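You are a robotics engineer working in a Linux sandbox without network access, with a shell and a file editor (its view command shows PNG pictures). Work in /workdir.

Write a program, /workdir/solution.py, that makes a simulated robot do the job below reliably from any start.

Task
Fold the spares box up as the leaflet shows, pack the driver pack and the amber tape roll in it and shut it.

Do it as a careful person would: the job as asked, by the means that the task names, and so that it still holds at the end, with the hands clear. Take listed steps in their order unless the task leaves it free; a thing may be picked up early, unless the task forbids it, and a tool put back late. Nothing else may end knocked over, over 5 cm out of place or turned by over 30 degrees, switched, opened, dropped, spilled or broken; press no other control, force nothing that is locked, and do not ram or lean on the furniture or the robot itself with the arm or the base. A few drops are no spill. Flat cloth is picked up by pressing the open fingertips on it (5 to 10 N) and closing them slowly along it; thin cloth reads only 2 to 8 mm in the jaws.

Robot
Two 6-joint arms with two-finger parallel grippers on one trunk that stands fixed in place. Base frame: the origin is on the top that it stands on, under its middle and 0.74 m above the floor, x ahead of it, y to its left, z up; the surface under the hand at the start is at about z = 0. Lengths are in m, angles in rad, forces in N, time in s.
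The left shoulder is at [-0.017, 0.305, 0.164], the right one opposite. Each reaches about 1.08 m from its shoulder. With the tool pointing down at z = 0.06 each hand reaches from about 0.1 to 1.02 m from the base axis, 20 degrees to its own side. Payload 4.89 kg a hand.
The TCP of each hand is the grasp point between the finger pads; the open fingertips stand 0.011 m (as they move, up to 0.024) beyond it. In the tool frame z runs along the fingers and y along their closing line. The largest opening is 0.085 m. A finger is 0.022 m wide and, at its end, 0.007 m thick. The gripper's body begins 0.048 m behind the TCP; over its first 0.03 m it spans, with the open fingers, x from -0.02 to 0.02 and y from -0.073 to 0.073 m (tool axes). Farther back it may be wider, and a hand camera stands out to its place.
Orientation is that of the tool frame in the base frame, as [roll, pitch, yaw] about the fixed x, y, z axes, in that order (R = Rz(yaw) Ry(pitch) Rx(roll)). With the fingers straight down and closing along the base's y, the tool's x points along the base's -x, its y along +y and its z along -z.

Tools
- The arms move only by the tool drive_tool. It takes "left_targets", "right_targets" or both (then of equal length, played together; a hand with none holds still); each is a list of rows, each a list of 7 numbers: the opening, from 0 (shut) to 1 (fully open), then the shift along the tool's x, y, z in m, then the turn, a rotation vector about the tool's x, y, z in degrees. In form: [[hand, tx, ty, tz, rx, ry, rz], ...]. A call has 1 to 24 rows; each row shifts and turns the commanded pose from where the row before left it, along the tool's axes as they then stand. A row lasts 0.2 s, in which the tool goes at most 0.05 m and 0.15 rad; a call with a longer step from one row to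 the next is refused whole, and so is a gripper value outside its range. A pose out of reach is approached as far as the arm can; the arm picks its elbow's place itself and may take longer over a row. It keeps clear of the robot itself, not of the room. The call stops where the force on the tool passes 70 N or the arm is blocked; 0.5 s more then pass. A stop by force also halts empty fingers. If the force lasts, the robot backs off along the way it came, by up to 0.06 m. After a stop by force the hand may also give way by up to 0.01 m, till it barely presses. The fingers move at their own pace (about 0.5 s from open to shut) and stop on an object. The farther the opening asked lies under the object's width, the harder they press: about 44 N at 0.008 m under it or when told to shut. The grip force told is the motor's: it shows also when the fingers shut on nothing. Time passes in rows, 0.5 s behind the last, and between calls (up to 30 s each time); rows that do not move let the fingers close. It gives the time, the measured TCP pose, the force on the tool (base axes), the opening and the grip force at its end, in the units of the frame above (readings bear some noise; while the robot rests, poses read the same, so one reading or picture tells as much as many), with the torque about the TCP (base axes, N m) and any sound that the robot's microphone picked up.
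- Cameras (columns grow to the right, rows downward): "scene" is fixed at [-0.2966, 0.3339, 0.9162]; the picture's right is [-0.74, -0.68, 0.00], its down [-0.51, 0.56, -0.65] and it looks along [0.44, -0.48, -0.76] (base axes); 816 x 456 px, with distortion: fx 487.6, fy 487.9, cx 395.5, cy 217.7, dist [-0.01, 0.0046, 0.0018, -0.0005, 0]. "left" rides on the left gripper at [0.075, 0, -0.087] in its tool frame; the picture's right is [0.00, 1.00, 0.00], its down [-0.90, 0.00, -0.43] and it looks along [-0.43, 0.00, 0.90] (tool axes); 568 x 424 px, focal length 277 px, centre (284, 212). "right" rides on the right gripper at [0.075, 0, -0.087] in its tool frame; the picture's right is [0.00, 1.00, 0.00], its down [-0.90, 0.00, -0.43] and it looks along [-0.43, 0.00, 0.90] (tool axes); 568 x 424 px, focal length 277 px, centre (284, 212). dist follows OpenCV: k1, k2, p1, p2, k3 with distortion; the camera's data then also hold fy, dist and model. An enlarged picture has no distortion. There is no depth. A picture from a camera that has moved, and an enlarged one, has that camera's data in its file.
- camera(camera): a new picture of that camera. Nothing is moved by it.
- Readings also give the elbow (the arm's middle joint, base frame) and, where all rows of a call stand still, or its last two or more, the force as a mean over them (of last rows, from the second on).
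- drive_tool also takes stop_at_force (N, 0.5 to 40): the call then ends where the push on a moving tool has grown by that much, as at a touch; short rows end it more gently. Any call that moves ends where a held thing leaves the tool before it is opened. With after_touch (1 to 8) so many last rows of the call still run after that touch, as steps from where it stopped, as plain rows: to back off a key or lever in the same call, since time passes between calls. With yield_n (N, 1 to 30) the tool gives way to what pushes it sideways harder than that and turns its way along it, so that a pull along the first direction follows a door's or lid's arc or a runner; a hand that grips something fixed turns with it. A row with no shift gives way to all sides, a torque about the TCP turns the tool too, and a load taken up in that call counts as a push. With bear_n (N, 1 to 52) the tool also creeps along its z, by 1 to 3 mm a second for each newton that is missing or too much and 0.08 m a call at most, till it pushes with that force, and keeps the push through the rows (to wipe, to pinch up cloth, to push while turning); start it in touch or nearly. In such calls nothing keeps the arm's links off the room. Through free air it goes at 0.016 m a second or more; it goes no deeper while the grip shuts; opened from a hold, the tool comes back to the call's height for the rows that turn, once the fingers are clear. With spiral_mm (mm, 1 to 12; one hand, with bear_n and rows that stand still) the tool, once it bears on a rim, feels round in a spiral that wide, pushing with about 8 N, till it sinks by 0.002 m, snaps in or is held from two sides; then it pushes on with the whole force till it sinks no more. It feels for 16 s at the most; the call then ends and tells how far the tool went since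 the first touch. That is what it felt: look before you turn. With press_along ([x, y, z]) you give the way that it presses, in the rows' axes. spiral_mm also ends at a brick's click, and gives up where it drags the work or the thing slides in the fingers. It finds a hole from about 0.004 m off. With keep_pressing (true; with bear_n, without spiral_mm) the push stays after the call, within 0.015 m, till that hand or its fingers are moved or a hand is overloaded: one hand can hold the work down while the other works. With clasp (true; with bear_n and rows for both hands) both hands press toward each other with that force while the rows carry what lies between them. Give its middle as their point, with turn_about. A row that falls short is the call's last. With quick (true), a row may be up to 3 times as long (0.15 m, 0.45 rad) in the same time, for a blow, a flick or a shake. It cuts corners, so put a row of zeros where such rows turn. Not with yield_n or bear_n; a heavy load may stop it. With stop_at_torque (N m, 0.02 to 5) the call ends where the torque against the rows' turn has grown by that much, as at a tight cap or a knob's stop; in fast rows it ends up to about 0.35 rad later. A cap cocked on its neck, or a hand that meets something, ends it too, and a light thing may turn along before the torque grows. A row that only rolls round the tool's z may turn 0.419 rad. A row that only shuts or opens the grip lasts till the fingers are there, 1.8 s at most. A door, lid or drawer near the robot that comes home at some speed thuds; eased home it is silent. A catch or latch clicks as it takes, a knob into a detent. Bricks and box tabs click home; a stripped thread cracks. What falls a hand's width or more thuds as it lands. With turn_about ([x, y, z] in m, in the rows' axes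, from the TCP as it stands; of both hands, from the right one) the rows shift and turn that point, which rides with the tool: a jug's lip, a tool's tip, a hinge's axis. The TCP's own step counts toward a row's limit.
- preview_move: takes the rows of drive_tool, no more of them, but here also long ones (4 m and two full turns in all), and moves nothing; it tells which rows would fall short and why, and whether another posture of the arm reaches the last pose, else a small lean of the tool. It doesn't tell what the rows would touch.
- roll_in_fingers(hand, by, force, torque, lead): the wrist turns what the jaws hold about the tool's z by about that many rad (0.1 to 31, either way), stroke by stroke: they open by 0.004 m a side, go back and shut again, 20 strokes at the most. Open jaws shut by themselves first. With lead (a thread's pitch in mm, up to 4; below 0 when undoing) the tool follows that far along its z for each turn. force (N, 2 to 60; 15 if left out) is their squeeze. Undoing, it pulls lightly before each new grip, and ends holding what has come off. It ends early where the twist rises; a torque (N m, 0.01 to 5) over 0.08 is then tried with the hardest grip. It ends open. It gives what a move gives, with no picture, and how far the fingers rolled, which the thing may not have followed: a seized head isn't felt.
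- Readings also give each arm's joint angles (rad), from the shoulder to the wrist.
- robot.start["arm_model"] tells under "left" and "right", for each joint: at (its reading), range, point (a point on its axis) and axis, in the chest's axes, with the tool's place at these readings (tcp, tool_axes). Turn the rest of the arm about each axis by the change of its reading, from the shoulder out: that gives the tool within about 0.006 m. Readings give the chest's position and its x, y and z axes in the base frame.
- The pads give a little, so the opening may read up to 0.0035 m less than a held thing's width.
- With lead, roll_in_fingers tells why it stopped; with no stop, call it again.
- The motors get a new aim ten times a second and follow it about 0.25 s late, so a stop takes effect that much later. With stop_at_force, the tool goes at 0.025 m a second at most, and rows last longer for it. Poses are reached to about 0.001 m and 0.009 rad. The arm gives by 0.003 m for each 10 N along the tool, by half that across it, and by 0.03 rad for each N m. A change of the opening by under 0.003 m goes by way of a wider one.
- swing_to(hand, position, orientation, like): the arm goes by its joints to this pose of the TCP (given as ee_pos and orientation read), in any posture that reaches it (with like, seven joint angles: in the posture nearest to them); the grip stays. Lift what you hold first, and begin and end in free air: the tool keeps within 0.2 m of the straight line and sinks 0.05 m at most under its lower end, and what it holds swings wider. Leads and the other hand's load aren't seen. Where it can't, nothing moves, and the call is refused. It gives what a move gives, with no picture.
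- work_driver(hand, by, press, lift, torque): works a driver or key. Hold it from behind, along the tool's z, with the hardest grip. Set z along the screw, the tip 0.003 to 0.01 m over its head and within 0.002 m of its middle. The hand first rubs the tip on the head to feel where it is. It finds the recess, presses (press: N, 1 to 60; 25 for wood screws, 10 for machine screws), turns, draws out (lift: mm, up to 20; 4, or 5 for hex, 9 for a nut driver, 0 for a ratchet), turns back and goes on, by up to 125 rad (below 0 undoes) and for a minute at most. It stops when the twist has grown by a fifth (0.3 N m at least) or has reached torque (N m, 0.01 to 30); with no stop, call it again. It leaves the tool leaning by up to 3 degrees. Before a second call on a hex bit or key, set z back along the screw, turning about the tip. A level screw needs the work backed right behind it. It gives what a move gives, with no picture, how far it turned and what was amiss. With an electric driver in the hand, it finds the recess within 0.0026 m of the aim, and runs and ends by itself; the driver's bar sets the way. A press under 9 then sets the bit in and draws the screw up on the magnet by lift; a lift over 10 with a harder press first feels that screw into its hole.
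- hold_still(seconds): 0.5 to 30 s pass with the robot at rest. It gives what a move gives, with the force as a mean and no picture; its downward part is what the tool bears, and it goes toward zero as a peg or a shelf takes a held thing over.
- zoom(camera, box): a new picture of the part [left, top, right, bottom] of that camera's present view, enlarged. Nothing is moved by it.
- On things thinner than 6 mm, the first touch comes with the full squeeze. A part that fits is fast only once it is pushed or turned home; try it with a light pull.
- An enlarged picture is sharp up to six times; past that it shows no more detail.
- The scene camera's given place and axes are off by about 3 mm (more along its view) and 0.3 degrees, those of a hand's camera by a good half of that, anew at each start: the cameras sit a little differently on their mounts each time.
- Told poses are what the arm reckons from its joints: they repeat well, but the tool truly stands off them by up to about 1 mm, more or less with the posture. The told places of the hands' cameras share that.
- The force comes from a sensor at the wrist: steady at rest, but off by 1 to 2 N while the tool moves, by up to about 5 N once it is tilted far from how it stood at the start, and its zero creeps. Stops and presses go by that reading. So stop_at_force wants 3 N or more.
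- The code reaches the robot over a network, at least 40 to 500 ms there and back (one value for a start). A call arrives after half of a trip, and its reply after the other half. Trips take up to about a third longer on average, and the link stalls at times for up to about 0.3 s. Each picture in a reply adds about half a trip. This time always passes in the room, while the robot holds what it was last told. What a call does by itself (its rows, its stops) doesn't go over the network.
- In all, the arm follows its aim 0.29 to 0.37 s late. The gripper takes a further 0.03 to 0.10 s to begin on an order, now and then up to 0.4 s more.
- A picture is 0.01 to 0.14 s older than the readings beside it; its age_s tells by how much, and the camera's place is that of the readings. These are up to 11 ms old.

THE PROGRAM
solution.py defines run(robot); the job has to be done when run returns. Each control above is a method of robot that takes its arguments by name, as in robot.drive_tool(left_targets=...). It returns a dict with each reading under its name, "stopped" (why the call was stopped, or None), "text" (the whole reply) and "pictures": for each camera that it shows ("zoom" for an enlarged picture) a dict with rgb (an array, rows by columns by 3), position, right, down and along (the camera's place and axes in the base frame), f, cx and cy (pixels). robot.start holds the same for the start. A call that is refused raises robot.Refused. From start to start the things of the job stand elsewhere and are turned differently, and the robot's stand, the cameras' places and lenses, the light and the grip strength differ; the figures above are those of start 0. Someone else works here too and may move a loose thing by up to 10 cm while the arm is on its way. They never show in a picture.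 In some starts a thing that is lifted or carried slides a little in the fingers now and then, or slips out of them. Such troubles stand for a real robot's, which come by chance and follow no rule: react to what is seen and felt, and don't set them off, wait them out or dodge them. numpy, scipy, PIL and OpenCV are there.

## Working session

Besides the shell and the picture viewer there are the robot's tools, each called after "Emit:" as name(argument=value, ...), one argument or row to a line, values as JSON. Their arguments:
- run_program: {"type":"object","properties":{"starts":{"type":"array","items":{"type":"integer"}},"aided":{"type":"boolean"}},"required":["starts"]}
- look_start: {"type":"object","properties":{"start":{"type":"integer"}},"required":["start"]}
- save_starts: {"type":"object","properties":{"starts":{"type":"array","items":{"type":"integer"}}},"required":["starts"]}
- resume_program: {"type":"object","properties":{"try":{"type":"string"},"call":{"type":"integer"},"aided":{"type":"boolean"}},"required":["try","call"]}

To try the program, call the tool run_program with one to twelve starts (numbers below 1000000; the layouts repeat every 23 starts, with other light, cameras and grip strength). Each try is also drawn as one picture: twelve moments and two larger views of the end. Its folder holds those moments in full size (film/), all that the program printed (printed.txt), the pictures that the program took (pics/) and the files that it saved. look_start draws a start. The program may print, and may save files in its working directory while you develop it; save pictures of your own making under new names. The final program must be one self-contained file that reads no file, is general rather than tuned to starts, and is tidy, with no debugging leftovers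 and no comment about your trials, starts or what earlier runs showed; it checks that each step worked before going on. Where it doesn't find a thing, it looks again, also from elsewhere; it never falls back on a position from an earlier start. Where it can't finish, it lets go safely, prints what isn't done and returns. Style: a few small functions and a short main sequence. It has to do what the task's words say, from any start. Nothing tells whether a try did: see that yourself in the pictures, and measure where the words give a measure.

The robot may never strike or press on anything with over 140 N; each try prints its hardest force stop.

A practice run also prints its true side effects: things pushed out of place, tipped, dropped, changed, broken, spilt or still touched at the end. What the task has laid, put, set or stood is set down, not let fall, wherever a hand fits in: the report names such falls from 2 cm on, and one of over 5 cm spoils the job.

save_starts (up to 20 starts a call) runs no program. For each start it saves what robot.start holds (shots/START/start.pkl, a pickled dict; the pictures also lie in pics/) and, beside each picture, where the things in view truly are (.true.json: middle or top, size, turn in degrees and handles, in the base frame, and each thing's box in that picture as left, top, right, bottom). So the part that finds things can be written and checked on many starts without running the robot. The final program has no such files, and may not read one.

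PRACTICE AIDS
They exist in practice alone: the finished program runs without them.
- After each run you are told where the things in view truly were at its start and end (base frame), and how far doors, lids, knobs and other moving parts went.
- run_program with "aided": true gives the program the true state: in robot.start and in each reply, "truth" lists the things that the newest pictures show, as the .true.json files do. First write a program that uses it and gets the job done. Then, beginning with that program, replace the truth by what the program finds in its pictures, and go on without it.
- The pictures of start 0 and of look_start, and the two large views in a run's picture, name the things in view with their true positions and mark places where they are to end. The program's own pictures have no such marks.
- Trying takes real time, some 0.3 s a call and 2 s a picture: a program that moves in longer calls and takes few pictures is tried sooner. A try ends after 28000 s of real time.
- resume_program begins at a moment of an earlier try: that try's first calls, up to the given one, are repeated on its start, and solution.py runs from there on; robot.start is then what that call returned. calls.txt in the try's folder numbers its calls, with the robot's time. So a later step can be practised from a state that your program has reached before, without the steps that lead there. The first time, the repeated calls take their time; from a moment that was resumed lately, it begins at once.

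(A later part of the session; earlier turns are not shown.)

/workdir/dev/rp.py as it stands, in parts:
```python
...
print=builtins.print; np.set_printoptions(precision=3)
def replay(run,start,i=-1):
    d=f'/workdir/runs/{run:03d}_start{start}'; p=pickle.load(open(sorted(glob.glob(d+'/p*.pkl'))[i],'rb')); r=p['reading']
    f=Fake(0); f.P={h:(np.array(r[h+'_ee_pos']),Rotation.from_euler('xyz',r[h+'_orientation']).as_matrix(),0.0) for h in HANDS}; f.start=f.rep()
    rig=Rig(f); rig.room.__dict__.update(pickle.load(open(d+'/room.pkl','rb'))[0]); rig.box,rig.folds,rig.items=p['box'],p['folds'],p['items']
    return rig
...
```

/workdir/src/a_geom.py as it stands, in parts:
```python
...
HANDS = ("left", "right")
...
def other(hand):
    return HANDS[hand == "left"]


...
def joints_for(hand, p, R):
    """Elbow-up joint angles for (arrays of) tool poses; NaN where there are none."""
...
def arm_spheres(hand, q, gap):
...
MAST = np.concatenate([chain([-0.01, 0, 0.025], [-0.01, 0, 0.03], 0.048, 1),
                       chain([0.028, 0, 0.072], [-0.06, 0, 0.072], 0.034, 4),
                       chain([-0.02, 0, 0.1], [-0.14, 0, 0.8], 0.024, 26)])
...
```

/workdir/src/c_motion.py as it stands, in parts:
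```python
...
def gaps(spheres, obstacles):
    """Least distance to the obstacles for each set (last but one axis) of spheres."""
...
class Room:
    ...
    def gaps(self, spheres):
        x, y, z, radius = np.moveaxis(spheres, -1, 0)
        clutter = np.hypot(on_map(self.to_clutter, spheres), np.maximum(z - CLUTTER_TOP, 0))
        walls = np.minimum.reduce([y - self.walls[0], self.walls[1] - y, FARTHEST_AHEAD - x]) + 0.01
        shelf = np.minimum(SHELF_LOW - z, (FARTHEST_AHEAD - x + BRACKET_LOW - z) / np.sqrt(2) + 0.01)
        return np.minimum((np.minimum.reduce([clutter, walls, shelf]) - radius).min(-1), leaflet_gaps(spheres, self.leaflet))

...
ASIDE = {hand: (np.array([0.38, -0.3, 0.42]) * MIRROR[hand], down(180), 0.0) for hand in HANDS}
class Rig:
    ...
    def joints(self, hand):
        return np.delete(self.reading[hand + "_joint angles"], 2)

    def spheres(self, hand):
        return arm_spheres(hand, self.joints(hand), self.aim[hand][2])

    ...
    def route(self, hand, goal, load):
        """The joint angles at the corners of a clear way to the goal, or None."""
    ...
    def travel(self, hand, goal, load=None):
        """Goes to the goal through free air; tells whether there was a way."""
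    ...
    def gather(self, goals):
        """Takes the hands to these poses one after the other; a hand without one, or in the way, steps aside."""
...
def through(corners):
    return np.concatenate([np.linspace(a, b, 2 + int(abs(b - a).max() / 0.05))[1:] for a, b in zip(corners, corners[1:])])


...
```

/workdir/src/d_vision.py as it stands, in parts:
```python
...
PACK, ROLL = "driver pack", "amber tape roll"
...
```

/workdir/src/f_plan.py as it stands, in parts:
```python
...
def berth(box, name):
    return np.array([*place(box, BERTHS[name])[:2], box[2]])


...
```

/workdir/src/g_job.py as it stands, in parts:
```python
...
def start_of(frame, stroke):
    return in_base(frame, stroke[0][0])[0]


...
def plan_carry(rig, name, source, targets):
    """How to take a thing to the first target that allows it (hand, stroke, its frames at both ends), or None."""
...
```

```bash
cd /workdir/dev && cat fake.py | cut -c1-260
```

```text
import sys,json,glob,pickle,time,traceback,multiprocessing as mp
exec(open('/workdir/dev/lay.py').read().split("if __name__")[0])
np.set_printoptions(precision=2,suppress=True,linewidth=200)
class Fake:
    class Refused(Exception): pass
    def __init__(s,k):
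        d=pickle.load(open(f'/workdir/shots/{k}/start.pkl','rb')); s.t=0; s.calls=0
        s.P={h:(np.array(d[h+'_ee_pos']),Rotation.from_euler('xyz',d[h+'_orientation']).as_matrix(),0.085) for h in HANDS}; s.start=s.rep()
    def rep(s):
        r={'stopped':None,'text':'click','t':s.t}
        for h,(p,R,g) in s.P.items():
            q=joints_for(h,p,R)
            r.update({h+'_ee_pos':p,h+'_orientation':Rotation.from_matrix(R).as_euler('xyz'),h+'_opening':g,h+'_contact_force':[0,0,20],h+'_joint angles':np.insert(q,2,0)})
        return r
    def drive_tool(s,**k):
        for h in HANDS:
            for row in k.get(h+'_targets',[]):
                p,R,g=s.P[h]; s.P[h]=(p+R@row[1:4],R@Rotation.from_rotvec(np.radians(row[4:])).as_matrix(),row[0]*0.085); s.t+=0.2
        s.t+=0.7; s.calls+=1; return s.rep()
    def hold_still(s,seconds): s.t+=seconds; return s.rep()
def make(k):
    l=layout(k); rig=Rig(Fake(k)); rig.box=l['box']; rig.room.leaflet=l['leaflet']; y=l['box'][1]
    if k in (1,6):
        rig.room.walls=(-1.5,{1:0.535,6:0.78}[k]); rig.room.to_edge={1:0.29,6:0.39}[k]-MAP[...,0]; rig.room.leaflet=np.array({1:(-0.17,-0.25,95),6:(-0.04,0,85)}[k],float)
    else:
        w={12:-0.58,14:-0.58}.get(k,max(y-0.72,-0.92)); rig.room.walls=(w,1.5); rig.room.to_edge=np.minimum(MAP[...,0]+0.1,w+1.42-MAP[...,1])
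        rig.room.to_clutter=np.hypot(np.maximum(0.54-MAP[...,0],0),np.maximum(MAP[...,1]-(w+0.3),0))
    for h in HANDS: rig.drive(h,[shifted(rig.aim[h],(0.42-rig.aim[h][0][2])*Z,0.0)])
    return rig,l
def snap(rig,h=0): return []
def look(rig,*s):
    watch(rig, box_spheres(rig.box, rig.folds, 0.1, 0)[:, :3],0); rig.box=rig.box+rig.random.normal(size=3)*[0.0015,0.0015,0.4]; return []
def find(*a): return None
def confirm(rig): pass
def locate(*a): pass
OUT=[]
import builtins
def print(*a): pass
def logged(name,f):
    g=globals()[name]
    def h(rig,*a):
        try: r=g(rig,*a); OUT.append(f(rig,*a)); return r
        except Failed as e: OUT.append(f' [{name} {a[0] if name!="slide_box" else a[0][0]}: {e}]'); raise
    globals()[name]=h
logged('fold',lambda *a:'.'); logged('slide_box',lambda rig,s:' (%.2f,%.2f,%.0f)'%tuple(rig.box)); logged('carry',lambda rig,n,t:' '+n[-4:]+'>%.2f,%.2f'%tuple(rig.items[n][:2]))
Rig.opening=lambda s,h: s.reading[h+'_opening'] or 0.05
def sim(k):
    rig,l=make(k); OUT[:]=['%d: (%.2f,%.2f,%.0f)'%(k,*rig.box)]; t=time.time(); rig.room.bare_around=np.minimum(0.7-MAP[...,0],rig.room.to_edge); rig.random=np.random.default_rng(SEED)
    rig.items={n:l[s] for n,s in ((PACK,'pack'),(ROLL,'roll')) if l[s] is not None}
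    try:
        look(rig); rig.packed=set(SIZES)-set(rig.items); tries=collections.Counter()
        while st:=steps_left(rig): attempt(rig,st,tries)
    except Exception as e:
        OUT.append(f' FAIL {e!r} {[f.name for f in traceback.extract_tb(e.__traceback__)][1:]}')
    builtins.print(''.join(OUT),'cpu',round(time.time()-t),'t',round(rig.robot.t),flush=True)
import os; SEED=int(os.environ.get('SEED',0))
if __name__=='__main__':
    with mp.Pool(2) as p: p.map(sim,[int(a) for a in sys.argv[1:]] or range(23),1)
```

```bash
cd /workdir && sed -i "s/^Rig.opening=.*/Rig.opening=lambda s,h: s.reading[h+'_opening'] or 0.05*(sys._getframe(1).f_code.co_name!='perform')/" dev/fake.py && dev/b spy && (MOVE=1 OMP_NUM_THREADS=1 nohup python3 dev/real.py "[1,2]" > tmp/r1.txt 2>&1 &) ; sleep 1
```

```text
(no output)
```

Emit:
run_program(
  starts=[1,39,28,48,49,50,53,60,61,65],
  aided=true,
)

```text
start 1: the program ran to its end; ended at 1311 s after 516 calls; force stops 0; side effects: none; picture: runs/107_start1/film.png
truly, at the start (base frame, m): spares box middle [0.02, -0.24, 0.002], turned -18.0 degrees; driver pack middle [0.207, -0.422, 0.009], turned -19.0 degrees; spares box inside top [0.02, -0.238, 0.003], turned -18.0 degrees; amber tape roll middle [0.115, -0.649, 0.008], turned 26.0 degrees; spares box right lid wing middle [0.181, -0.068, 0.002], turned to 0.0 degrees (shut 90.0, open 0.0); spares box right back ear middle [0.159, -0.172, 0.002], turned to 0.0 degrees (shut 90.0, open 0.0); spares box lid flap middle [0.113, 0.052, 0.002], turned to 0.0 degrees (shut 90.0, open 0.0)
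truly, at the end (base frame, m): spares box middle [0.166, -0.086, 0.002], turned 115.0 degrees; spares box lid middle [0.16, -0.089, 0.054], turned to 91.7 degrees (shut 90.0, open 0.0); spares box left lid wing middle [0.198, -0.161, 0.034], turned to 90.4 degrees (shut 90.0, open 0.0); spares box back wall middle [0.092, -0.121, 0.027], turned to 87.4 degrees (shut 90.0, open 0.0); spares box left side middle [0.204, -0.164, 0.027], turned to 89.5 degrees (shut 90.0, open 0.0); spares box wall top middle [0.237, -0.052, 0.053], turned to 88.1 degrees (shut 90.0, open 0.0); spares box lid flap middle [0.23, -0.056, 0.034], turned to 87.9 degrees (shut 90.0, open 0.0); spares box inner wall middle [0.234, -0.054, 0.028], turned to 91.1 degrees (shut 90.0, open 0.0); spares box front wall middle [0.24, -0.051, 0.027], turned to 89.4 degrees (shut 90.0, open 0.0); spares box right lid wing middle [0.128, -0.014, 0.034], turned to 91.4 degrees (shut 90.0, open 0.0); spares box right side middle [0.129, -0.007, 0.027], turned to 89.2 degrees (shut 90.0, open 0.0); box leaflet middle [-0.285, -0.273, 0.133], turned 86.0 degrees
truly, parts that move: spares box right lid wing turns from 90 (shut) to 0 (open) degrees: 0 at the start, 0 to 153.2 on the way, 91.4 at the end; spares box right back ear turns from 90 (shut) to 0 (open) degrees: 0 at the start, -20.8 to 148.5 on the way, 89.4 at the end; spares box lid flap turns from 90 (shut) to 0 (open) degrees: 0 at the start, 0 to 130.7 on the way, 87.9 at the end; spares box lid turns from 90 (shut) to 0 (open) degrees: 0 at the start, -2.7 to 91.7 on the way, 91.7 at the end; spares box back wall turns from 90 (shut) to 0 (open) degrees: -0 at the start, -0.3 to 90.5 on the way, 87.4 at the end; spares box left back ear turns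 from 90 (shut) to 0 (open) degrees: 0 at the start, -12.4 to 148.3 on the way, 89.4 at the end; spares box left lid wing turns from 90 (shut) to 0 (open) degrees: 0 at the start, 0 to 161.2 on the way, 90.4 at the end; spares box right side turns from 90 (shut) to 0 (open) degrees: 0 at the start, 0 to 143.6 on the way, 89.2 at the end

start 39: the program ran to its end; ended at 969 s after 427 calls; force stops 1, the hardest at 70 N; side effects: none; picture: runs/107_start39/film.png
truly, at the start (base frame, m): spares box middle [0.175, -0.055, 0.002], turned -178.0 degrees; driver pack middle [0.136, 0.26, 0.009], turned 115.0 degrees; spares box inside top [0.175, -0.057, 0.003], turned -178.0 degrees; amber tape roll middle [0.246, 0.208, 0.008], turned 70.0 degrees; box leaflet middle [0.527, -0.122, 0.133], turned -91.0 degrees; spares box left side middle [0.287, -0.052, 0.002], turned to 0.0 degrees (shut 90.0, open 0.0); spares box left back ear middle [0.289, -0.159, 0.002], turned to 0.0 degrees (shut 90.0, open 0.0); spares box left front ear middle [0.284, 0.055, 0.002], turned to -0.0 degrees (shut 90.0, open 0.0); spares box left lid wing middle [0.282, -0.265, 0.002], turned to 0.0 degrees (shut 90.0, open 0.0); clogged hot end middle [0.38, 1.02, 0.06], turned -90.0 degrees; spares box back wall middle [0.178, -0.163, 0.002], turned to -0.0 degrees (shut 90.0, open 0.0); spares box front wall middle [0.172, 0.052, 0.002], turned to -0.0 degrees (shut 90.0, open 0.0); spares box wall top middle [0.171, 0.081, 0.002], turned to -0.0 degrees (shut 90.0, open 0.0); spares box inner wall middle [0.17, 0.109, 0.002], turned to -0.0 degrees (shut 90.0, open 0.0); new hot end middle [0.38, 1.06, 0.06], turned -90.0 degrees; spares box lid middle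 [0.18, -0.265, 0.002], turned to 0.0 degrees (shut 90.0, open 0.0)
truly, at the end (base frame, m): spares box middle [0.329, 0.032, 0.002], turned 179.0 degrees; spares box left lid wing middle [0.41, 0.027, 0.034], turned to 94.0 degrees (shut 90.0, open 0.0); spares box right lid wing middle [0.247, 0.031, 0.034], turned to 90.0 degrees (shut 90.0, open 0.0); spares box left side middle [0.416, 0.03, 0.027], turned to 89.5 degrees (shut 90.0, open 0.0); spares box lid middle [0.329, 0.025, 0.054], turned to 91.8 degrees (shut 90.0, open 0.0); spares box right side middle [0.242, 0.034, 0.027], turned to 89.5 degrees (shut 90.0, open 0.0); spares box wall top middle [0.331, 0.111, 0.052], turned to 92.1 degrees (shut 90.0, open 0.0); spares box lid flap middle [0.331, 0.103, 0.033], turned to 87.8 degrees (shut 90.0, open 0.0); box leaflet middle [0.527, -0.122, 0.133], turned -91.0 degrees; spares box inner wall middle [0.331, 0.107, 0.027], turned to 87.1 degrees (shut 90.0, open 0.0); spares box front wall middle [0.331, 0.114, 0.027], turned to 89.4 degrees (shut 90.0, open 0.0); spares box back wall middle [0.327, -0.05, 0.027], turned to 87.5 degrees (shut 90.0, open 0.0)
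truly, parts that move: spares box left side turns from 90 (shut) to 0 (open) degrees: 0 at the start, 0 to 141.7 on the way, 89.5 at the end; spares box left back ear turns from 90 (shut) to 0 (open) degrees: 0 at the start, -14.8 to 152 on the way, 89.4 at the end; spares box left front ear turns from 90 (shut) to 0 (open) degrees: -0 at the start, -14.8 to 141.5 on the way, 89.6 at the end; spares box left lid wing turns from 90 (shut) to 0 (open) degrees: 0 at the start, 0 to 157.3 on the way, 94 at the end; spares box back wall turns from 90 (shut) to 0 (open) degrees: -0 at the start, -0.4 to 90.5 on the way, 87.5 at the end; spares box front wall turns from 90 (shut) to 0 (open) degrees: -0 at the start, -0.1 to 90.5 on the way, 89.4 at the end; spares box wall top turns from 90 (shut) to 0 (open) degrees: -0 at the start, -0 to 97.6 on the way, 92.1 at the end; spares box inner wall turns from 90 (shut) to 0 (open) degrees: -0 at the start, -0 to 108.1 on the way, 87.1 at the end

start 28: the program ran to its end; ended at 1123 s after 514 calls; force stops 0; side effects: none; picture: runs/107_start28/film.png
truly, at the start (base frame, m): spares box middle [0.085, -0.178, 0.002], turned -158.0 degrees; driver pack middle [0.192, 0.1, 0.009], turned -141.0 degrees; spares box inside top [0.086, -0.18, 0.003], turned -158.0 degrees; box leaflet middle [0.42, -0.084, 0.133], turned -80.0 degrees; spares box left lid wing middle [0.26, -0.337, 0.002], turned to 0.0 degrees (shut 90.0, open 0.0); spares box left back ear middle [0.229, -0.235, 0.002], turned to 0.0 degrees (shut 90.0, open 0.0); spares box lid middle [0.164, -0.372, 0.002], turned to 0.0 degrees (shut 90.0, open 0.0)
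truly, at the end (base frame, m): spares box middle [0.267, 0.248, 0.002], turned 141.0 degrees; driver pack middle [0.237, 0.264, 0.012], turned 141.0 degrees; spares box inside top [0.266, 0.247, 0.003], turned 141.0 degrees; amber tape roll middle [0.522, 0.38, 0.008], turned -90.0 degrees; spares box right back ear middle [0.172, 0.224, 0.027], turned to 89.2 degrees (shut 90.0, open 0.0); spares box left back ear middle [0.262, 0.151, 0.027], turned to 89.9 degrees (shut 90.0, open 0.0); spares box back wall middle [0.199, 0.166, 0.005], turned to 7.8 degrees (shut 90.0, open 0.0); spares box right side middle [0.2, 0.303, 0.027], turned to 89.6 degrees (shut 90.0, open 0.0); spares box right lid wing middle [0.071, 0.137, 0.035], turned to 93.4 degrees (shut 90.0, open 0.0); spares box wall top middle [0.317, 0.309, 0.052], turned to 92.0 degrees (shut 90.0, open 0.0); spares box left side middle [0.334, 0.193, 0.027], turned to 89.6 degrees (shut 90.0, open 0.0); spares box lid middle [0.134, 0.087, 0.015], turned to -2.6 degrees (shut 90.0, open 0.0); spares box left lid wing middle [0.197, 0.034, 0.035], turned to 90.2 degrees (shut 90.0, open 0.0); spares box inner wall middle [0.314, 0.306, 0.027], turned to 87.2 degrees (shut 90.0, open 0.0); spares box front wall middle [0.319, 0.311, 0.027], turned to 89.4 degrees (shut 90.0, open 0.0); spares box left front ear middle [0.361, 0.272, 0.027], turned to 89.6 degrees (shut 90.0, open 0.0)
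truly, parts that move: spares box left lid wing turns from 90 (shut) to 0 (open) degrees: 0 at the start, 0 to 159.3 on the way, 90.2 at the end; spares box left back ear turns from 90 (shut) to 0 (open) degrees: 0 at the start, -19.9 to 152.6 on the way, 89.9 at the end; spares box lid turns from 90 (shut) to 0 (open) degrees: 0 at the start, -2.7 to 3.2 on the way, -2.6 at the end; spares box left side turns from 90 (shut) to 0 (open) degrees: 0 at the start, 0 to 143.2 on the way, 89.6 at the end; spares box back wall turns from 90 (shut) to 0 (open) degrees: -0 at the start, -0.3 to 39.6 on the way, 7.8 at the end; spares box right back ear turns from 90 (shut) to 0 (open) degrees: 0 at the start, -19.4 to 150.2 on the way, 89.2 at the end; spares box left front ear turns from 90 (shut) to 0 (open) degrees: -0 at the start, -19.9 to 141.9 on the way, 89.6 at the end; spares box front wall turns from 90 (shut) to 0 (open) degrees: -0 at the start, -0.4 to 90.1 on the way, 89.4 at the end

start 48: the program ran to its end; ended at 911 s after 431 calls; force stops 0; side effects: none; picture: runs/107_start48/film.png
truly, at the start (base frame, m): spares box middle [0.153, -0.072, 0.002], turned 175.0 degrees; driver pack middle [0.117, 0.243, 0.009], turned 83.0 degrees; spares box inside top [0.153, -0.074, 0.003], turned 175.0 degrees; amber tape roll middle [0.315, 0.097, 0.008], turned -173.0 degrees; box leaflet middle [0.545, -0.065, 0.133], turned -89.0 degrees; spares box left back ear middle [0.255, -0.189, 0.002], turned to 0.0 degrees (shut 90.0, open 0.0); spares box left side middle [0.264, -0.082, 0.002], turned to 0.0 degrees (shut 90.0, open 0.0); spares box left lid wing middle [0.235, -0.293, 0.002], turned to 0.0 degrees (shut 90.0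, open 0.0); spares box left front ear middle [0.274, 0.025, 0.002], turned to -0.0 degrees (shut 90.0, open 0.0)
truly, at the end (base frame, m): spares box inside top [0.282, 0.059, 0.003], turned -172.0 degrees; spares box wall top middle [0.27, 0.138, 0.053], turned to 90.4 degrees (shut 90.0, open 0.0); spares box lid middle [0.282, 0.053, 0.053], turned to 92.3 degrees (shut 90.0, open 0.0); spares box back wall middle [0.293, -0.022, 0.027], turned to 87.5 degrees (shut 90.0, open 0.0); spares box lid flap middle [0.271, 0.13, 0.032], turned to 87.4 degrees (shut 90.0, open 0.0); spares box right lid wing middle [0.202, 0.045, 0.033], turned to 92.7 degrees (shut 90.0, open 0.0); spares box front wall middle [0.269, 0.141, 0.027], turned to 89.4 degrees (shut 90.0, open 0.0); spares box inner wall middle [0.27, 0.134, 0.027], turned to 88.8 degrees (shut 90.0, open 0.0); spares box right side middle [0.195, 0.048, 0.027], turned to 89.3 degrees (shut 90.0, open 0.0); spares box left lid wing middle [0.363, 0.068, 0.033], turned to 90.7 degrees (shut 90.0, open 0.0); spares box left side middle [0.367, 0.073, 0.027], turned to 89.3 degrees (shut 90.0, open 0.0); box leaflet middle [0.545, -0.065, 0.133], turned -89.0 degrees
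truly, parts that move: spares box left back ear turns from 90 (shut) to 0 (open) degrees: 0 at the start, -21.6 to 147.6 on the way, 89.4 at the end; spares box left side turns from 90 (shut) to 0 (open) degrees: 0 at the start, 0 to 143.9 on the way, 89.3 at the end; spares box left lid wing turns from 90 (shut) to 0 (open) degrees: 0 at the start, 0 to 158.7 on the way, 90.7 at the end; spares box left front ear turns from 90 (shut) to 0 (open) degrees: -0 at the start, -21.7 to 138.9 on the way, 89.6 at the end; spares box front wall turns from 90 (shut) to 0 (open) degrees: -0 at the start, -0.1 to 90.5 on the way, 89.4 at the end; spares box wall top turns from 90 (shut) to 0 (open) degrees: -0 at the start, -0 to 97.3 on the way, 90.4 at the end; spares box inner wall turns from 90 (shut) to 0 (open) degrees: -0 at the start, -0 to 108.9 on the way, 88.8 at the end; spares box right front ear turns from 90 (shut) to 0 (open) degrees: -0 at the start, -8.9 to 139.9 on the way, 89.6 at the end

start 49: the program ran to its end; ended at 1123 s after 486 calls; force stops 0; side effects: none; picture: runs/107_start49/film.png
truly, at the start (base frame, m): spares box middle [0.179, -0.08, 0.002], turned -146.0 degrees; driver pack middle [0.31, 0.153, 0.009], turned 61.0 degrees; spares box inside top [0.18, -0.081, 0.003], turned -146.0 degrees; amber tape roll middle [0.125, 0.164, 0.008], turned 0.0 degrees; box leaflet middle [0.539, -0.031, 0.133], turned -72.0 degrees; spares box left lid wing middle [0.383, -0.198, 0.002], turned to 0.0 degrees (shut 90.0, open 0.0); spares box left back ear middle [0.332, -0.105, 0.002], turned to 0.0 degrees (shut 90.0, open 0.0); spares box left side middle [0.272, -0.016, 0.002], turned to 0.0 degrees (shut 90.0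, open 0.0); spares box lid middle [0.297, -0.253, 0.002], turned to 0.0 degrees (shut 90.0, open 0.0); spares box back wall middle [0.24, -0.168, 0.002], turned to -0.0 degrees (shut 90.0, open 0.0); spares box lid flap middle [0.352, -0.333, 0.002], turned to 0.0 degrees (shut 90.0, open 0.0)
truly, at the end (base frame, m): spares box middle [0.266, -0.181, 0.002], turned -135.0 degrees; spares box lid middle [0.271, -0.186, 0.054], turned to 91.6 degrees (shut 90.0, open 0.0); spares box right lid wing middle [0.211, -0.242, 0.034], turned to 90.0 degrees (shut 90.0, open 0.0); spares box right side middle [0.205, -0.243, 0.027], turned to 89.3 degrees (shut 90.0, open 0.0); spares box wall top middle [0.21, -0.126, 0.053], turned to 90.5 degrees (shut 90.0, open 0.0); spares box left lid wing middle [0.325, -0.126, 0.034], turned to 93.4 degrees (shut 90.0, open 0.0); spares box left side middle [0.327, -0.12, 0.027], turned to 89.9 degrees (shut 90.0, open 0.0); spares box lid flap middle [0.216, -0.132, 0.034], turned to 88.0 degrees (shut 90.0, open 0.0); spares box right back ear middle [0.28, -0.278, 0.027], turned to 89.4 degrees (shut 90.0, open 0.0); box leaflet middle [0.539, -0.031, 0.133], turned -72.0 degrees; spares box inner wall middle [0.213, -0.128, 0.027], turned to 88.7 degrees (shut 90.0, open 0.0); spares box front wall middle [0.208, -0.123, 0.027], turned to 89.4 degrees (shut 90.0, open 0.0); spares box back wall middle [0.325, -0.239, 0.027], turned to 87.4 degrees (shut 90.0, open 0.0)
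truly, parts that move: spares box left lid wing turns from 90 (shut) to 0 (open) degrees: 0 at the start, 0 to 156.4 on the way, 93.4 at the end; spares box left back ear turns from 90 (shut) to 0 (open) degrees: 0 at the start, -21.6 to 149.9 on the way, 89.5 at the end; spares box left side turns from 90 (shut) to 0 (open) degrees: 0 at the start, 0 to 143.9 on the way, 89.9 at the end; spares box lid turns from 90 (shut) to 0 (open) degrees: 0 at the start, -2.7 to 91.6 on the way, 91.6 at the end; spares box back wall turns from 90 (shut) to 0 (open) degrees: -0 at the start, -0.4 to 90.5 on the way, 87.4 at the end; spares box lid flap turns from 90 (shut) to 0 (open) degrees: 0 at the start, 0 to 126.3 on the way, 88 at the end; spares box left front ear turns from 90 (shut) to 0 (open) degrees: -0 at the start, -21.6 to 141 on the way, 89.6 at the end; spares box front wall turns from 90 (shut) to 0 (open) degrees: -0 at the start, -0.1 to 90.5 on the way, 89.4 at the end

start 50: the program ran to its end; ended at 1018 s after 466 calls; force stops 0; side effects: none; picture: runs/107_start50/film.png
truly, at the start (base frame, m): spares box middle [0.248, -0.04, 0.002], turned 160.0 degrees; driver pack middle [0.223, 0.221, 0.009], turned 68.0 degrees; spares box inside top [0.248, -0.042, 0.003], turned 160.0 degrees; amber tape roll middle [0.004, 0.179, 0.008], turned 50.0 degrees; box leaflet middle [0.564, -0.037, 0.133], turned -85.0 degrees; spares box left side middle [0.354, -0.079, 0.002], turned to 0.0 degrees (shut 90.0, open 0.0); spares box left front ear middle [0.39, 0.022, 0.002], turned to -0.0 degrees (shut 90.0, open 0.0); spares box left back ear middle [0.317, -0.179, 0.002], turned to 0.0 degrees (shut 90.0, open 0.0); spares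 box front wall middle [0.285, 0.06, 0.002], turned to -0.0 degrees (shut 90.0, open 0.0)
truly, at the end (base frame, m): spares box lid middle [0.312, -0.004, 0.054], turned to 91.7 degrees (shut 90.0, open 0.0); spares box wall top middle [0.313, 0.081, 0.053], turned to 91.1 degrees (shut 90.0, open 0.0); spares box right lid wing middle [0.231, 0.0, 0.034], turned to 93.5 degrees (shut 90.0, open 0.0); spares box right side middle [0.225, 0.004, 0.027], turned to 89.4 degrees (shut 90.0, open 0.0); spares box lid flap middle [0.313, 0.073, 0.034], turned to 87.8 degrees (shut 90.0, open 0.0); spares box front wall middle [0.313, 0.085, 0.027], turned to 89.4 degrees (shut 90.0, open 0.0); spares box inner wall middle [0.313, 0.078, 0.027], turned to 88.1 degrees (shut 90.0, open 0.0); spares box left lid wing middle [0.394, -0.002, 0.034], turned to 90.3 degrees (shut 90.0, open 0.0); spares box back wall middle [0.311, -0.08, 0.027], turned to 87.5 degrees (shut 90.0, open 0.0); spares box left side middle [0.399, 0.002, 0.027], turned to 89.4 degrees (shut 90.0, open 0.0); box leaflet middle [0.564, -0.037, 0.133], turned -85.0 degrees
truly, parts that move: spares box left side turns from 90 (shut) to 0 (open) degrees: 0 at the start, 0 to 142.4 on the way, 89.4 at the end; spares box left front ear turns from 90 (shut) to 0 (open) degrees: -0 at the start, -17.7 to 139.3 on the way, 89.6 at the end; spares box left back ear turns from 90 (shut) to 0 (open) degrees: 0 at the start, -17.6 to 149.3 on the way, 89.4 at the end; spares box front wall turns from 90 (shut) to 0 (open) degrees: -0 at the start, -0.1 to 90.5 on the way, 89.4 at the end; spares box back wall turns from 90 (shut) to 0 (open) degrees: -0 at the start, -0.2 to 90.5 on the way, 87.5 at the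 end; spares box right side turns from 90 (shut) to 0 (open) degrees: 0 at the start, 0 to 142.3 on the way, 89.4 at the end; spares box wall top turns from 90 (shut) to 0 (open) degrees: -0 at the start, -0 to 96.8 on the way, 91.1 at the end; spares box right back ear turns from 90 (shut) to 0 (open) degrees: 0 at the start, -17.3 to 151.8 on the way, 89.4 at the end

start 53: the program ran to its end; ended at 1252 s after 580 calls; force stops 0; side effects: none; picture: runs/107_start53/film.png
truly, at the start (base frame, m): spares box middle [0.065, -0.162, 0.002], turned -180.0 degrees; driver pack middle [0.177, 0.211, 0.009], turned -152.0 degrees; spares box inside top [0.065, -0.164, 0.003], turned -180.0 degrees; amber tape roll middle [0.257, 0.037, 0.008], turned 112.0 degrees; box leaflet middle [0.484, -0.175, 0.133], turned -70.0 degrees; motor carton middle [0.63, -0.74, 0.06], turned -94.0 degrees; spares box left front ear middle [0.176, -0.054, 0.002], turned to -0.0 degrees (shut 90.0, open 0.0); spares box left side middle [0.177, -0.161, 0.002], turned to 0.0 degrees (shut 90.0, open 0.0)
truly, at the end (base frame, m): spares box middle [0.366, 0.193, 0.002], turned 138.0 degrees; spares box wall top middle [0.419, 0.251, 0.053], turned to 88.7 degrees (shut 90.0, open 0.0); spares box lid middle [0.362, 0.187, 0.054], turned to 91.5 degrees (shut 90.0, open 0.0); spares box lid flap middle [0.413, 0.245, 0.034], turned to 88.0 degrees (shut 90.0, open 0.0); spares box inner wall middle [0.416, 0.249, 0.028], turned to 90.5 degrees (shut 90.0, open 0.0); spares box front wall middle [0.421, 0.254, 0.027], turned to 89.4 degrees (shut 90.0, open 0.0); spares box back wall middle [0.311, 0.131, 0.027], turned to 87.5 degrees (shut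 90.0, open 0.0); spares box left lid wing middle [0.425, 0.136, 0.034], turned to 90.1 degrees (shut 90.0, open 0.0); spares box left side middle [0.431, 0.135, 0.027], turned to 89.2 degrees (shut 90.0, open 0.0); spares box right lid wing middle [0.304, 0.244, 0.034], turned to 94.5 degrees (shut 90.0, open 0.0); spares box right side middle [0.301, 0.25, 0.027], turned to 89.2 degrees (shut 90.0, open 0.0); box leaflet middle [0.485, -0.173, 0.133], turned -70.0 degrees
truly, parts that move: spares box left front ear turns from 90 (shut) to 0 (open) degrees: -0 at the start, -13.8 to 137.9 on the way, 89.6 at the end; spares box left side turns from 90 (shut) to 0 (open) degrees: 0 at the start, 0 to 141.2 on the way, 89.2 at the end; spares box inner wall turns from 90 (shut) to 0 (open) degrees: -0 at the start, -0 to 108.9 on the way, 90.5 at the end; spares box wall top turns from 90 (shut) to 0 (open) degrees: -0 at the start, -0 to 90.6 on the way, 88.7 at the end; spares box front wall turns from 90 (shut) to 0 (open) degrees: -0 at the start, -0.1 to 90.5 on the way, 89.4 at the end; spares box right front ear turns from 90 (shut) to 0 (open) degrees: -0 at the start, -21.8 to 137.5 on the way, 89.6 at the end; spares box back wall turns from 90 (shut) to 0 (open) degrees: -0 at the start, -0.3 to 90.5 on the way, 87.5 at the end; spares box left back ear turns from 90 (shut) to 0 (open) degrees: 0 at the start, -13.7 to 150.1 on the way, 89.4 at the end

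start 60: the program ran to its end; ended at 1069 s after 466 calls; force stops 1, the hardest at 70 N; side effects: none; picture: runs/107_start60/film.png
truly, at the start (base frame, m): spares box middle [0.078, 0.233, 0.002], turned 158.0 degrees; driver pack middle [0.307, 0.521, 0.009], turned -8.0 degrees; spares box inside top [0.078, 0.231, 0.003], turned 158.0 degrees; amber tape roll middle [0.162, 0.622, 0.008], turned 63.0 degrees; box leaflet middle [0.492, 0.183, 0.133], turned -99.0 degrees; spares box left side middle [0.182, 0.191, 0.002], turned to -0.0 degrees (shut 90.0, open 0.0); spares box left back ear middle [0.142, 0.092, 0.002], turned to 0.0 degrees (shut 90.0, open 0.0); spares box left front ear middle [0.222, 0.291, 0.002], turned to -0.0 degrees (shut 90.0, open 0.0)
truly, at the end (base frame, m): spares box middle [0.339, -0.149, 0.002], turned 45.0 degrees; spares box wall top middle [0.395, -0.205, 0.053], turned to 89.8 degrees (shut 90.0, open 0.0); spares box right lid wing middle [0.395, -0.089, 0.034], turned to 90.7 degrees (shut 90.0, open 0.0); spares box lid flap middle [0.389, -0.199, 0.034], turned to 88.0 degrees (shut 90.0, open 0.0); spares box front wall middle [0.397, -0.207, 0.027], turned to 89.4 degrees (shut 90.0, open 0.0); spares box right side middle [0.401, -0.088, 0.027], turned to 89.3 degrees (shut 90.0, open 0.0); spares box inner wall middle [0.392, -0.202, 0.027], turned to 89.4 degrees (shut 90.0, open 0.0); spares box lid middle [0.334, -0.144, 0.054], turned to 91.5 degrees (shut 90.0, open 0.0); spares box left lid wing middle [0.279, -0.204, 0.034], turned to 92.4 degrees (shut 90.0, open 0.0); spares box left side middle [0.278, -0.211, 0.027], turned to 89.3 degrees (shut 90.0, open 0.0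); spares box back wall middle [0.281, -0.091, 0.027], turned to 87.4 degrees (shut 90.0, open 0.0); box leaflet middle [0.493, 0.184, 0.133], turned -99.0 degrees; spares box left back ear middle [0.243, -0.135, 0.027], turned to 89.4 degrees (shut 90.0, open 0.0); motor carton middle [0.68, -0.39, 0.06], turned -94.0 degrees
truly, parts that move: spares box left side turns from 90 (shut) to 0 (open) degrees: -0 at the start, -0 to 143.9 on the way, 89.3 at the end; spares box left back ear turns from 90 (shut) to 0 (open) degrees: 0 at the start, -21.8 to 148.6 on the way, 89.4 at the end; spares box left front ear turns from 90 (shut) to 0 (open) degrees: -0 at the start, -21.8 to 144.6 on the way, 89.6 at the end; spares box back wall turns from 90 (shut) to 0 (open) degrees: -0 at the start, -0.7 to 90.5 on the way, 87.4 at the end; spares box lid turns from 90 (shut) to 0 (open) degrees: -0 at the start, -2.7 to 91.5 on the way, 91.5 at the end; spares box right back ear turns from 90 (shut) to 0 (open) degrees: 0 at the start, -10.9 to 150.4 on the way, 89.4 at the end; spares box right side turns from 90 (shut) to 0 (open) degrees: -0 at the start, -0 to 139.9 on the way, 89.3 at the end; spares box left lid wing turns from 90 (shut) to 0 (open) degrees: 0 at the start, 0 to 154.8 on the way, 92.4 at the end

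start 61: the program ran to its end; ended at 1136 s after 441 calls; force stops 0; side effects: none; picture: runs/107_start61/film.png
truly, at the start (base frame, m): spares box middle [0.191, -0.008, 0.002], turned -166.0 degrees; driver pack middle [0.25, 0.268, 0.009], turned 99.0 degrees; spares box inside top [0.191, -0.01, 0.003], turned -166.0 degrees; amber tape roll middle [0.052, 0.276, 0.008], turned -41.0 degrees; box leaflet middle [0.508, -0.186, 0.133], turned -108.0 degrees; spares box left side middle [0.3, 0.019, 0.002], turned to 0.0 degrees (shut 90.0, open 0.0); spares box left back ear middle [0.326, -0.085, 0.002], turned to 0.0 degrees (shut 90.0, open 0.0); spares box left front ear middle [0.273, 0.123, 0.002], turned to -0.0 degrees (shut 90.0, open 0.0); spares box left lid wing middle [0.341, -0.19, 0.002], turned to 0.0 degrees (shut 90.0, open 0.0); spares box back wall middle [0.217, -0.112, 0.002], turned to -0.0 degrees (shut 90.0, open 0.0); spares box front wall middle [0.165, 0.096, 0.002], turned to -0.0 degrees (shut 90.0, open 0.0)
truly, at the end (base frame, m): spares box middle [0.316, 0.036, 0.002], turned 126.0 degrees; spares box lid middle [0.31, 0.031, 0.054], turned to 91.4 degrees (shut 90.0, open 0.0); spares box left lid wing middle [0.36, -0.033, 0.034], turned to 90.8 degrees (shut 90.0, open 0.0); spares box wall top middle [0.379, 0.081, 0.052], turned to 92.4 degrees (shut 90.0, open 0.0); spares box left side middle [0.366, -0.035, 0.027], turned to 89.6 degrees (shut 90.0, open 0.0); spares box right lid wing middle [0.265, 0.099, 0.034], turned to 92.5 degrees (shut 90.0, open 0.0); spares box lid flap middle [0.373, 0.077, 0.034], turned to 88.1 degrees (shut 90.0, open 0.0); spares box right side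 middle [0.265, 0.106, 0.027], turned to 89.6 degrees (shut 90.0, open 0.0); spares box inner wall middle [0.376, 0.079, 0.027], turned to 86.8 degrees (shut 90.0, open 0.0); spares box front wall middle [0.382, 0.083, 0.027], turned to 89.4 degrees (shut 90.0, open 0.0); spares box back wall middle [0.248, -0.013, 0.027], turned to 87.4 degrees (shut 90.0, open 0.0); box leaflet middle [0.508, -0.186, 0.133], turned -108.0 degrees
truly, parts that move: spares box left side turns from 90 (shut) to 0 (open) degrees: 0 at the start, 0 to 144.3 on the way, 89.6 at the end; spares box left back ear turns from 90 (shut) to 0 (open) degrees: 0 at the start, -22.8 to 149.9 on the way, 89.4 at the end; spares box left front ear turns from 90 (shut) to 0 (open) degrees: -0 at the start, -22.8 to 137.9 on the way, 89.6 at the end; spares box left lid wing turns from 90 (shut) to 0 (open) degrees: 0 at the start, 0 to 160.8 on the way, 90.8 at the end; spares box back wall turns from 90 (shut) to 0 (open) degrees: -0 at the start, -0.2 to 90.5 on the way, 87.4 at the end; spares box front wall turns from 90 (shut) to 0 (open) degrees: -0 at the start, -0.1 to 90.5 on the way, 89.4 at the end; spares box lid turns from 90 (shut) to 0 (open) degrees: 0 at the start, -2.6 to 91.4 on the way, 91.4 at the end; spares box wall top turns from 90 (shut) to 0 (open) degrees: -0 at the start, -0 to 97.3 on the way, 92.4 at the end

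start 65: the program ran to its end; ended at 1007 s after 436 calls; force stops 0; side effects: none; picture: runs/107_start65/film.png
truly, at the start (base frame, m): spares box middle [0.193, -0.157, 0.002], turned 157.0 degrees; driver pack middle [0.386, 0.22, 0.009], turned 67.0 degrees; amber tape roll middle [0.071, 0.214, 0.008], turned -169.0 degrees; box leaflet middle [0.495, -0.212, 0.133], turned -85.0 degrees; spares box left front ear middle [0.338, -0.102, 0.002], turned to -0.0 degrees (shut 90.0, open 0.0); spares box left side middle [0.296, -0.201, 0.002], turned to 0.0 degrees (shut 90.0, open 0.0)
truly, at the end (base frame, m): spares box middle [0.342, 0.195, 0.002], turned 142.0 degrees; spares box inside top [0.341, 0.194, 0.003], turned 142.0 degrees; spares box wall top middle [0.39, 0.257, 0.052], turned to 92.1 degrees (shut 90.0, open 0.0); spares box lid middle [0.337, 0.189, 0.053], turned to 92.1 degrees (shut 90.0, open 0.0); spares box right lid wing middle [0.276, 0.241, 0.033], turned to 94.8 degrees (shut 90.0, open 0.0); spares box right side middle [0.273, 0.248, 0.027], turned to 89.5 degrees (shut 90.0, open 0.0); spares box left lid wing middle [0.404, 0.142, 0.033], turned to 89.9 degrees (shut 90.0, open 0.0); spares box left side middle [0.41, 0.142, 0.027], turned to 89.5 degrees (shut 90.0, open 0.0); spares box lid flap middle [0.385, 0.25, 0.033], turned to 87.6 degrees (shut 90.0, open 0.0); spares box inner wall middle [0.387, 0.254, 0.027], turned to 87.1 degrees (shut 90.0, open 0.0); spares box front wall middle [0.392, 0.26, 0.027], turned to 89.4 degrees (shut 90.0, open 0.0); spares box back wall middle [0.291, 0.13, 0.027], turned to 87.5 degrees (shut 90.0, open 0.0); box leaflet middle [0.495, -0.212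, 0.133], turned -85.0 degrees
truly, parts that move: spares box left front ear turns from 90 (shut) to 0 (open) degrees: -0 at the start, -13.2 to 138.5 on the way, 89.6 at the end; spares box left side turns from 90 (shut) to 0 (open) degrees: 0 at the start, 0 to 140.9 on the way, 89.5 at the end; spares box wall top turns from 90 (shut) to 0 (open) degrees: -0 at the start, -0 to 97.3 on the way, 92.1 at the end; spares box front wall turns from 90 (shut) to 0 (open) degrees: -0 at the start, -0.1 to 90.5 on the way, 89.4 at the end; spares box inner wall turns from 90 (shut) to 0 (open) degrees: -0 at the start, -0 to 108.9 on the way, 87.1 at the end; spares box right front ear turns from 90 (shut) to 0 (open) degrees: -0 at the start, -12.8 to 138.8 on the way, 89.6 at the end; spares box right side turns from 90 (shut) to 0 (open) degrees: 0 at the start, 0 to 140.8 on the way, 89.5 at the end; spares box back wall turns from 90 (shut) to 0 (open) degrees: -0 at the start, -0.2 to 90.5 on the way, 87.5 at the end
```

```bash
cd /workdir && dev/s; cut -c1-700 tmp/r1.txt
```

```text
[1=1] leaflet None None walls [-1. 0.505] x -0.07 0.295 clutter 1 slide pack S- S+ BE+ slide FE+ BE- slide FE- hook tuck cc slide W- W+ slide flap slide loosen pack roll slide shut [end t 1309.8 cpu 74] err 3.7
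[28=5] 5.3,0.1,0.8 walls [-1. 1.] x -0.105 0.73 clutter 2343 slide S- S+ slide FE- FE+ BE- slide pack BE+ slide roll hook tuck pack cc slide W- flap slide W+ loosen pack roll {t=1085 left  left: row 9 (row 9: the arm would meet} [FAILED in carry : the left arm was held up (out of reach)] roll {t=1093 left  left: row 9 (row 9: the arm would meet} [FAILED in carry : the left arm was held up (out of reach)] roll {t=1101 left  left: row 9 (row 9: the arm would meet} [FAILED in carry : the left arm was held up (out of reach)] roll {t=1110 left  left: row 9 (row 9: the arm would meet} [FAILED in carry : the left arm was held up (out of reach)] roll {t=1118 left  left: row 9 (row 9: the arm would meet} [FAILED in carry : the left arm was held up (out of reach)] [Stopped, as 'amber tape roll' didn't work out. Not done: amber tape roll, shut.] [end t 1122.8 cpu 70] err 1.3
[39=16] -2.3,-2.6,-0.2 walls [-1. 1.] x -0.055 0.78 clutter 2196 S- slide roll S+ FE- FE+ BE- BE+ hook tuck cc W- slide W+ flap loosen pack roll shut {t=930 left passed its limit a [0.3304 0.1238 0.0742]} [end t 968.3 cpu 58] err 2.6
[48=2] 1.3,-1.5,1.0 walls [-1. 1.] x -0.06 0.78 clutter 2262 S-(n2 a0.93) slide roll S+ FE- FE+ BE- BE+ hook<RIM=1/48> tuck cc W- slide W+ flap loosen pack roll shut [end t 911.2 cpu 56] err 2.5
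[49=3] 2.0,2.3,1.6 walls [-1. 1.] x -0.055 0.785 clutter 2264 slide S- slide pack S+(n4 a0.98)<S+=11/7> S+ FE- FE+ BE- BE+ hook slide tuck cc W- flap slide W+ loosen pack roll shut [end t 1121.9 cpu 76] err 3.5
[50=4] 4.8,1.7,1.0 walls [-1. 1.] x -0.06 0.78 clutter 2252 S- slide pack S+ FE- FE+ BE- BE+ hook<RIM=1/40> tuck cc W- W+ slide flap loosen pack roll [lost] roll {t=900 left the held thing left the tool; the comma heard: thud [0.181 } [carried True 0.0] [lost] roll shut [end t 1017.1 cpu 61] err 5.4
[53=7] 7.2,2.3,0.4 walls [-1. 1.] x -0.105 0.73 clutter 2502 slide pack roll slide S- slide pack S+ FE- FE+ BE- slide BE+ hook tuck pack [lost] pack cc W- W+ slide flap loosen pack {t=1053 left the held thing left the tool; the comma heard: thud [0.353} [carried True 0.0] [lost] pack pack roll shut [end t 1252.0 cpu 74] err 2.8
[60=14] 0.2,-0.7,-0.2 walls [-0.56 1. ] x -0.07 0.775 clutter 1883 slide {t=87 left passed its limit a [0.1257 0.2126 0.0291]} S- S+ FE- FE+ BE- slide BE+ hook tuck cc slide W- W+ flap loosen pack [lost] pack roll shut [end t 1068.1 cpu 62] err 3.7
[61=15] 1.8,0.4,0.8 walls [-1. 1.] x -0.06 0.78 clutter 2293 S- slide S+ FE- FE+ BE- BE+ hook tuck cc W- W+ slide flap loosen pack roll [lost] roll shut [end t 1134.6 cpu 62] err 3.0
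[65=19] 7.7,0.5,1.0 walls [-1. 1.] x -0.06 0.775 clutter 2015 S- S+ FE- FE+ slide pack BE- BE+ hook tuck pack [lost] cc W- W+ flap loosen pack roll shut [end t 1005.9 cpu 49] err 4.4
1/1:ok s8 c3 cpu 28; 0/1:ok s11 c5 cpu 51; 2/1:ok s2 c3 cpu 28; 4/1:ok s1 c3 cpu 59; 3/1:ok s3 c3 cpu 85; 6/1:ok s2 c4 cpu 27; 5/1:ok s7 c4 cpu 56; 8/1:ok s2 c4 cpu 32; 7/1:ok s4 c4 cpu 45; 9/1:ok s4 c3 cpu 40; 10/1:ok s4 c3 cpu 45; 11/1:ok s2 c5 cpu 17; 12/1:ok s4 c4 cpu 52; 13/1:ok s3 c4 cpu 43; 15/1:ok s1 c3 cpu 31; 16/1:ok s2 c5 cpu 39; 17/1:ok s2 c3 cpu 38; 18/1:ok s3 c4 cpu 49; 19/1:ok s2 c4 cpu 23; 20/1:ok s2 c3 cpu 24; 21/1:ok s4 c5 cpu 31; 22/1:ok s1 c3 cpu 18; 24/1:ok s7 c3 cpu 32; 23/1:ok s8 c5 cpu 55; 25/1:ok s2 c3 cpu 30; 28/1:ok s7 c5 cpu 37; 32/1:ok s3 c3 cpu 30; 36/1:ok s3 c4 cpu 26; 37/1:ok s4 c2 cpu 37; 39/1:ok s2 c3 cpu 28; 44/1:ok s4 c6 cpu 33; 0/2:ok s9 c5 cpu 52; 1/2:ok
```

```bash
cd /workdir && tail -c 1500 tmp/r1.txt | grep -o "[0-9]*/[0-9]:[^o].*" | cut -c1-500; tail -22 runs/107_start28/log.txt | head -12| cut -c1-200; cd dev; cat > q.py <<'E'
from rp import *
rig=replay(107,28,-1); print(rig.box,rig.items); print([ (h,rig.aim[h][0],rig.joints(h)) for h in HANDS])
hand,stroke,source,target=plan_carry(rig,ROLL,rig.items[ROLL],[berth(rig.box,ROLL)])
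goal=start_of(source,stroke); print(hand,goal[0],joints_for(hand,*goal[:2]))
rig.travel('right',ASIDE['right'])
c=rig.route(hand,goal,None); print(np.array(c)); q=through(c)[::3]; S=arm_spheres(hand,q,goal[2]); M=rig.spheres(other(hand))
for s,qq in zip(S,q):
    d=cdist(s[26:,:3],s[:24,:3])-s[:24,3]-s[26:,3,None]; d[:8,13:]=9; a,b=np.unravel_index(d.argmin(),d.shape)
    print(qq,a+26,b,round(d.min(),3),'mate',gaps(s,M).round(3),'mast',gaps(s[5:],MAST).round(3))
E
python3 q.py
```

```text
# carry amber tape roll
   <plan> left [0.521 0.38  0.   ] [  0.298   0.223 320.72 ] lean 0
    ! t=1101 left  left hand out of reach, approached as far as the arm can: row 9 (row 9: the arm would meet 
  FAILED in carry : the left arm was held up (out of reach)
Looking again, as the left arm was held up (out of reach).
   <t=1106 p99 0.267,0.249,141 n=2 a=1.00> e=0.3,-0.4,-0.3 
   <plan> left [0.522 0.38  0.   ] [  0.298   0.223 320.72 ] lean 0
# carry amber tape roll
   <plan> left [0.522 0.38  0.   ] [  0.298   0.223 320.72 ] lean 0
    ! t=1110 left  left hand out of reach, approached as far as the arm can: row 9 (row 9: the arm would meet 
  FAILED in carry : the left arm was held up (out of reach)
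Looking again, as the left arm was held up (out of reach).
[  0.267   0.249 140.72 ] {'amber tape roll': array([ 0.521,  0.38 , 25.6  ])}
[('left', array([0.319, 0.298, 0.359]), array([-0.048, -0.576,  1.941,  1.369,  1.572, -0.829])), ('right', array([0.2  , 0.189, 0.249]), array([ 1.129,  0.305,  1.466,  1.767,  1.571, -1.226]))]
left [0.521 0.38  0.121] [-0.207  0.053  2.132  2.184  1.571 -0.207]
[[-0.048 -0.576  1.941  1.369  1.572 -0.829]
 [-0.048 -0.576  1.941  1.369  1.572 -0.829]
 [-0.207  0.053  2.132  2.184  1.571 -0.207]
 [-0.207  0.053  2.132  2.184  1.571 -0.207]]
[-0.048 -0.576  1.941  1.369  1.572 -0.829] 38 23 0.105 mate 0.396 mast 0.179
[-0.076 -0.465  1.975  1.513  1.572 -0.72 ] 38 23 0.109 mate 0.388 mast 0.167
[-0.104 -0.354  2.008  1.657  1.571 -0.61 ] 38 23 0.115 mate 0.387 mast 0.167
[-0.132 -0.243  2.042  1.801  1.571 -0.5  ] 34 23 0.117 mate 0.395 mast 0.18
[-0.16  -0.132  2.076  1.944  1.571 -0.39 ] 34 23 0.118 mate 0.4 mast 0.204
[-0.188 -0.021  2.109  2.088  1.571 -0.28 ] 34 23 0.119 mate 0.401 mast 0.23
[-0.207  0.053  2.132  2.184  1.571 -0.207] 34 23 0.119 mate 0.402 mast 0.234
```

```bash
cd /workdir/dev; cat > q.py <<'E'
from rp import *
rig=replay(107,28,-1)
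hand,stroke,source,target=plan_carry(rig,ROLL,rig.items[ROLL],[berth(rig.box,ROLL)])
goal=start_of(source,stroke)
d0=rig.robot.drive_tool
def d(**k):
    h=list(k)[0][:-8]; print(h,len(k[h+'_targets']))
    for row in k[h+'_targets']:
        r=d0(**{h+'_targets':[row]}); rig.reading=r; s=rig.spheres(h); M=rig.spheres(other(h))
        D=cdist(s[:,:3],M[:,:3])-M[:,3]-s[:,3,None]; a,b=np.unravel_index(D.argmin(),D.shape); print('  ',rig.joints(h),a,b,D.min().round(3))
    return r
rig.robot.drive_tool=d
rig.gather({hand:goal})
E
python3 q.py; tail -12 ../runs/107_start28/calls.txt | tr '\n' ';'
```

```text
left 9
   [-0.067 -0.502  1.964  1.465  1.572 -0.756] 28 31 0.044
   [-0.085 -0.429  1.987  1.562  1.572 -0.684] 28 31 0.05
   [-0.104 -0.354  2.008  1.656  1.571 -0.61 ] 28 31 0.067
   [-0.123 -0.28   2.031  1.752  1.571 -0.536] 7 40 0.075
   [-0.142 -0.206  2.053  1.848  1.571 -0.464] 7 40 0.063
   [-0.16  -0.132  2.076  1.945  1.571 -0.39 ] 8 40 0.05
   [-0.179 -0.059  2.099  2.041  1.571 -0.317] 8 40 0.037
   [-0.197  0.016  2.12   2.136  1.572 -0.244] 8 40 0.026
   [-0.207  0.053  2.131  2.184  1.572 -0.207] 8 40 0.021
right 24
   [ 1.08   0.276  1.476  1.748  1.571 -1.177] 40 8 0.051
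   [ 1.031  0.247  1.485  1.728  1.571 -1.128] 40 9 0.082
   [ 0.982  0.218  1.494  1.708  1.571 -1.077] 31 13 0.108
   [ 0.933  0.188  1.504  1.69   1.57  -1.029] 31 13 0.134
   [ 0.884  0.159  1.513  1.67   1.57  -0.98 ] 31 13 0.16
   [ 0.835  0.13   1.523  1.65   1.57  -0.931] 31 13 0.187
   [ 0.786  0.101  1.532  1.63   1.57  -0.882] 40 28 0.207
   [ 0.738  0.072  1.541  1.61   1.57  -0.832] 40 28 0.226
   [ 0.689  0.043  1.55   1.59   1.57  -0.783] 40 28 0.248
   [ 0.64   0.014  1.56   1.571  1.571 -0.734] 40 28 0.272
   [ 0.591 -0.015  1.569  1.551  1.571 -0.685] 40 28 0.296
   [ 0.542 -0.045  1.579  1.533  1.57  -0.635] 40 28 0.322
   [ 0.493 -0.074  1.589  1.513  1.57  -0.586] 29 13 0.345
   [ 0.444 -0.103  1.598  1.493  1.57  -0.537] 27 13 0.363
   [ 0.395 -0.132  1.607  1.474  1.57  -0.488] 28 13 0.38
   [ 0.346 -0.161  1.616  1.454  1.57  -0.439] 28 13 0.395
   [ 0.298 -0.19   1.626  1.434  1.57  -0.388] 28 13 0.41
   [ 0.249 -0.219  1.635  1.414  1.57  -0.339] 4 4 0.41
   [ 0.2   -0.249  1.646  1.396  1.57  -0.291] 4 4 0.408
   [ 0.151 -0.278  1.655  1.377  1.57  -0.242] 4 4 0.406
   [ 0.102 -0.307  1.664  1.357  1.57  -0.193] 4 4 0.404
   [ 0.054 -0.336  1.673  1.338  1.572 -0.141] 4 4 0.403
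   [ 0.006 -0.365  1.682  1.318  1.572 -0.092] 4 4 0.402
   [-0.043 -0.394  1.692  1.298  1.572 -0.044] 4 4 0.402
503 1109.8 s drive_tool;504 1111.1 s drive_tool;505 1113.5 s drive_tool;506 1114.6 s hold_still;507 1114.6 s camera;508 1114.8 s camera;509 1117.8 s drive_tool;510 1119.3 s drive_tool;511 1121.8 s drive_tool;512 1122.8 s hold_still;513 1122.9 s camera;514 1123.0 s camera;
```

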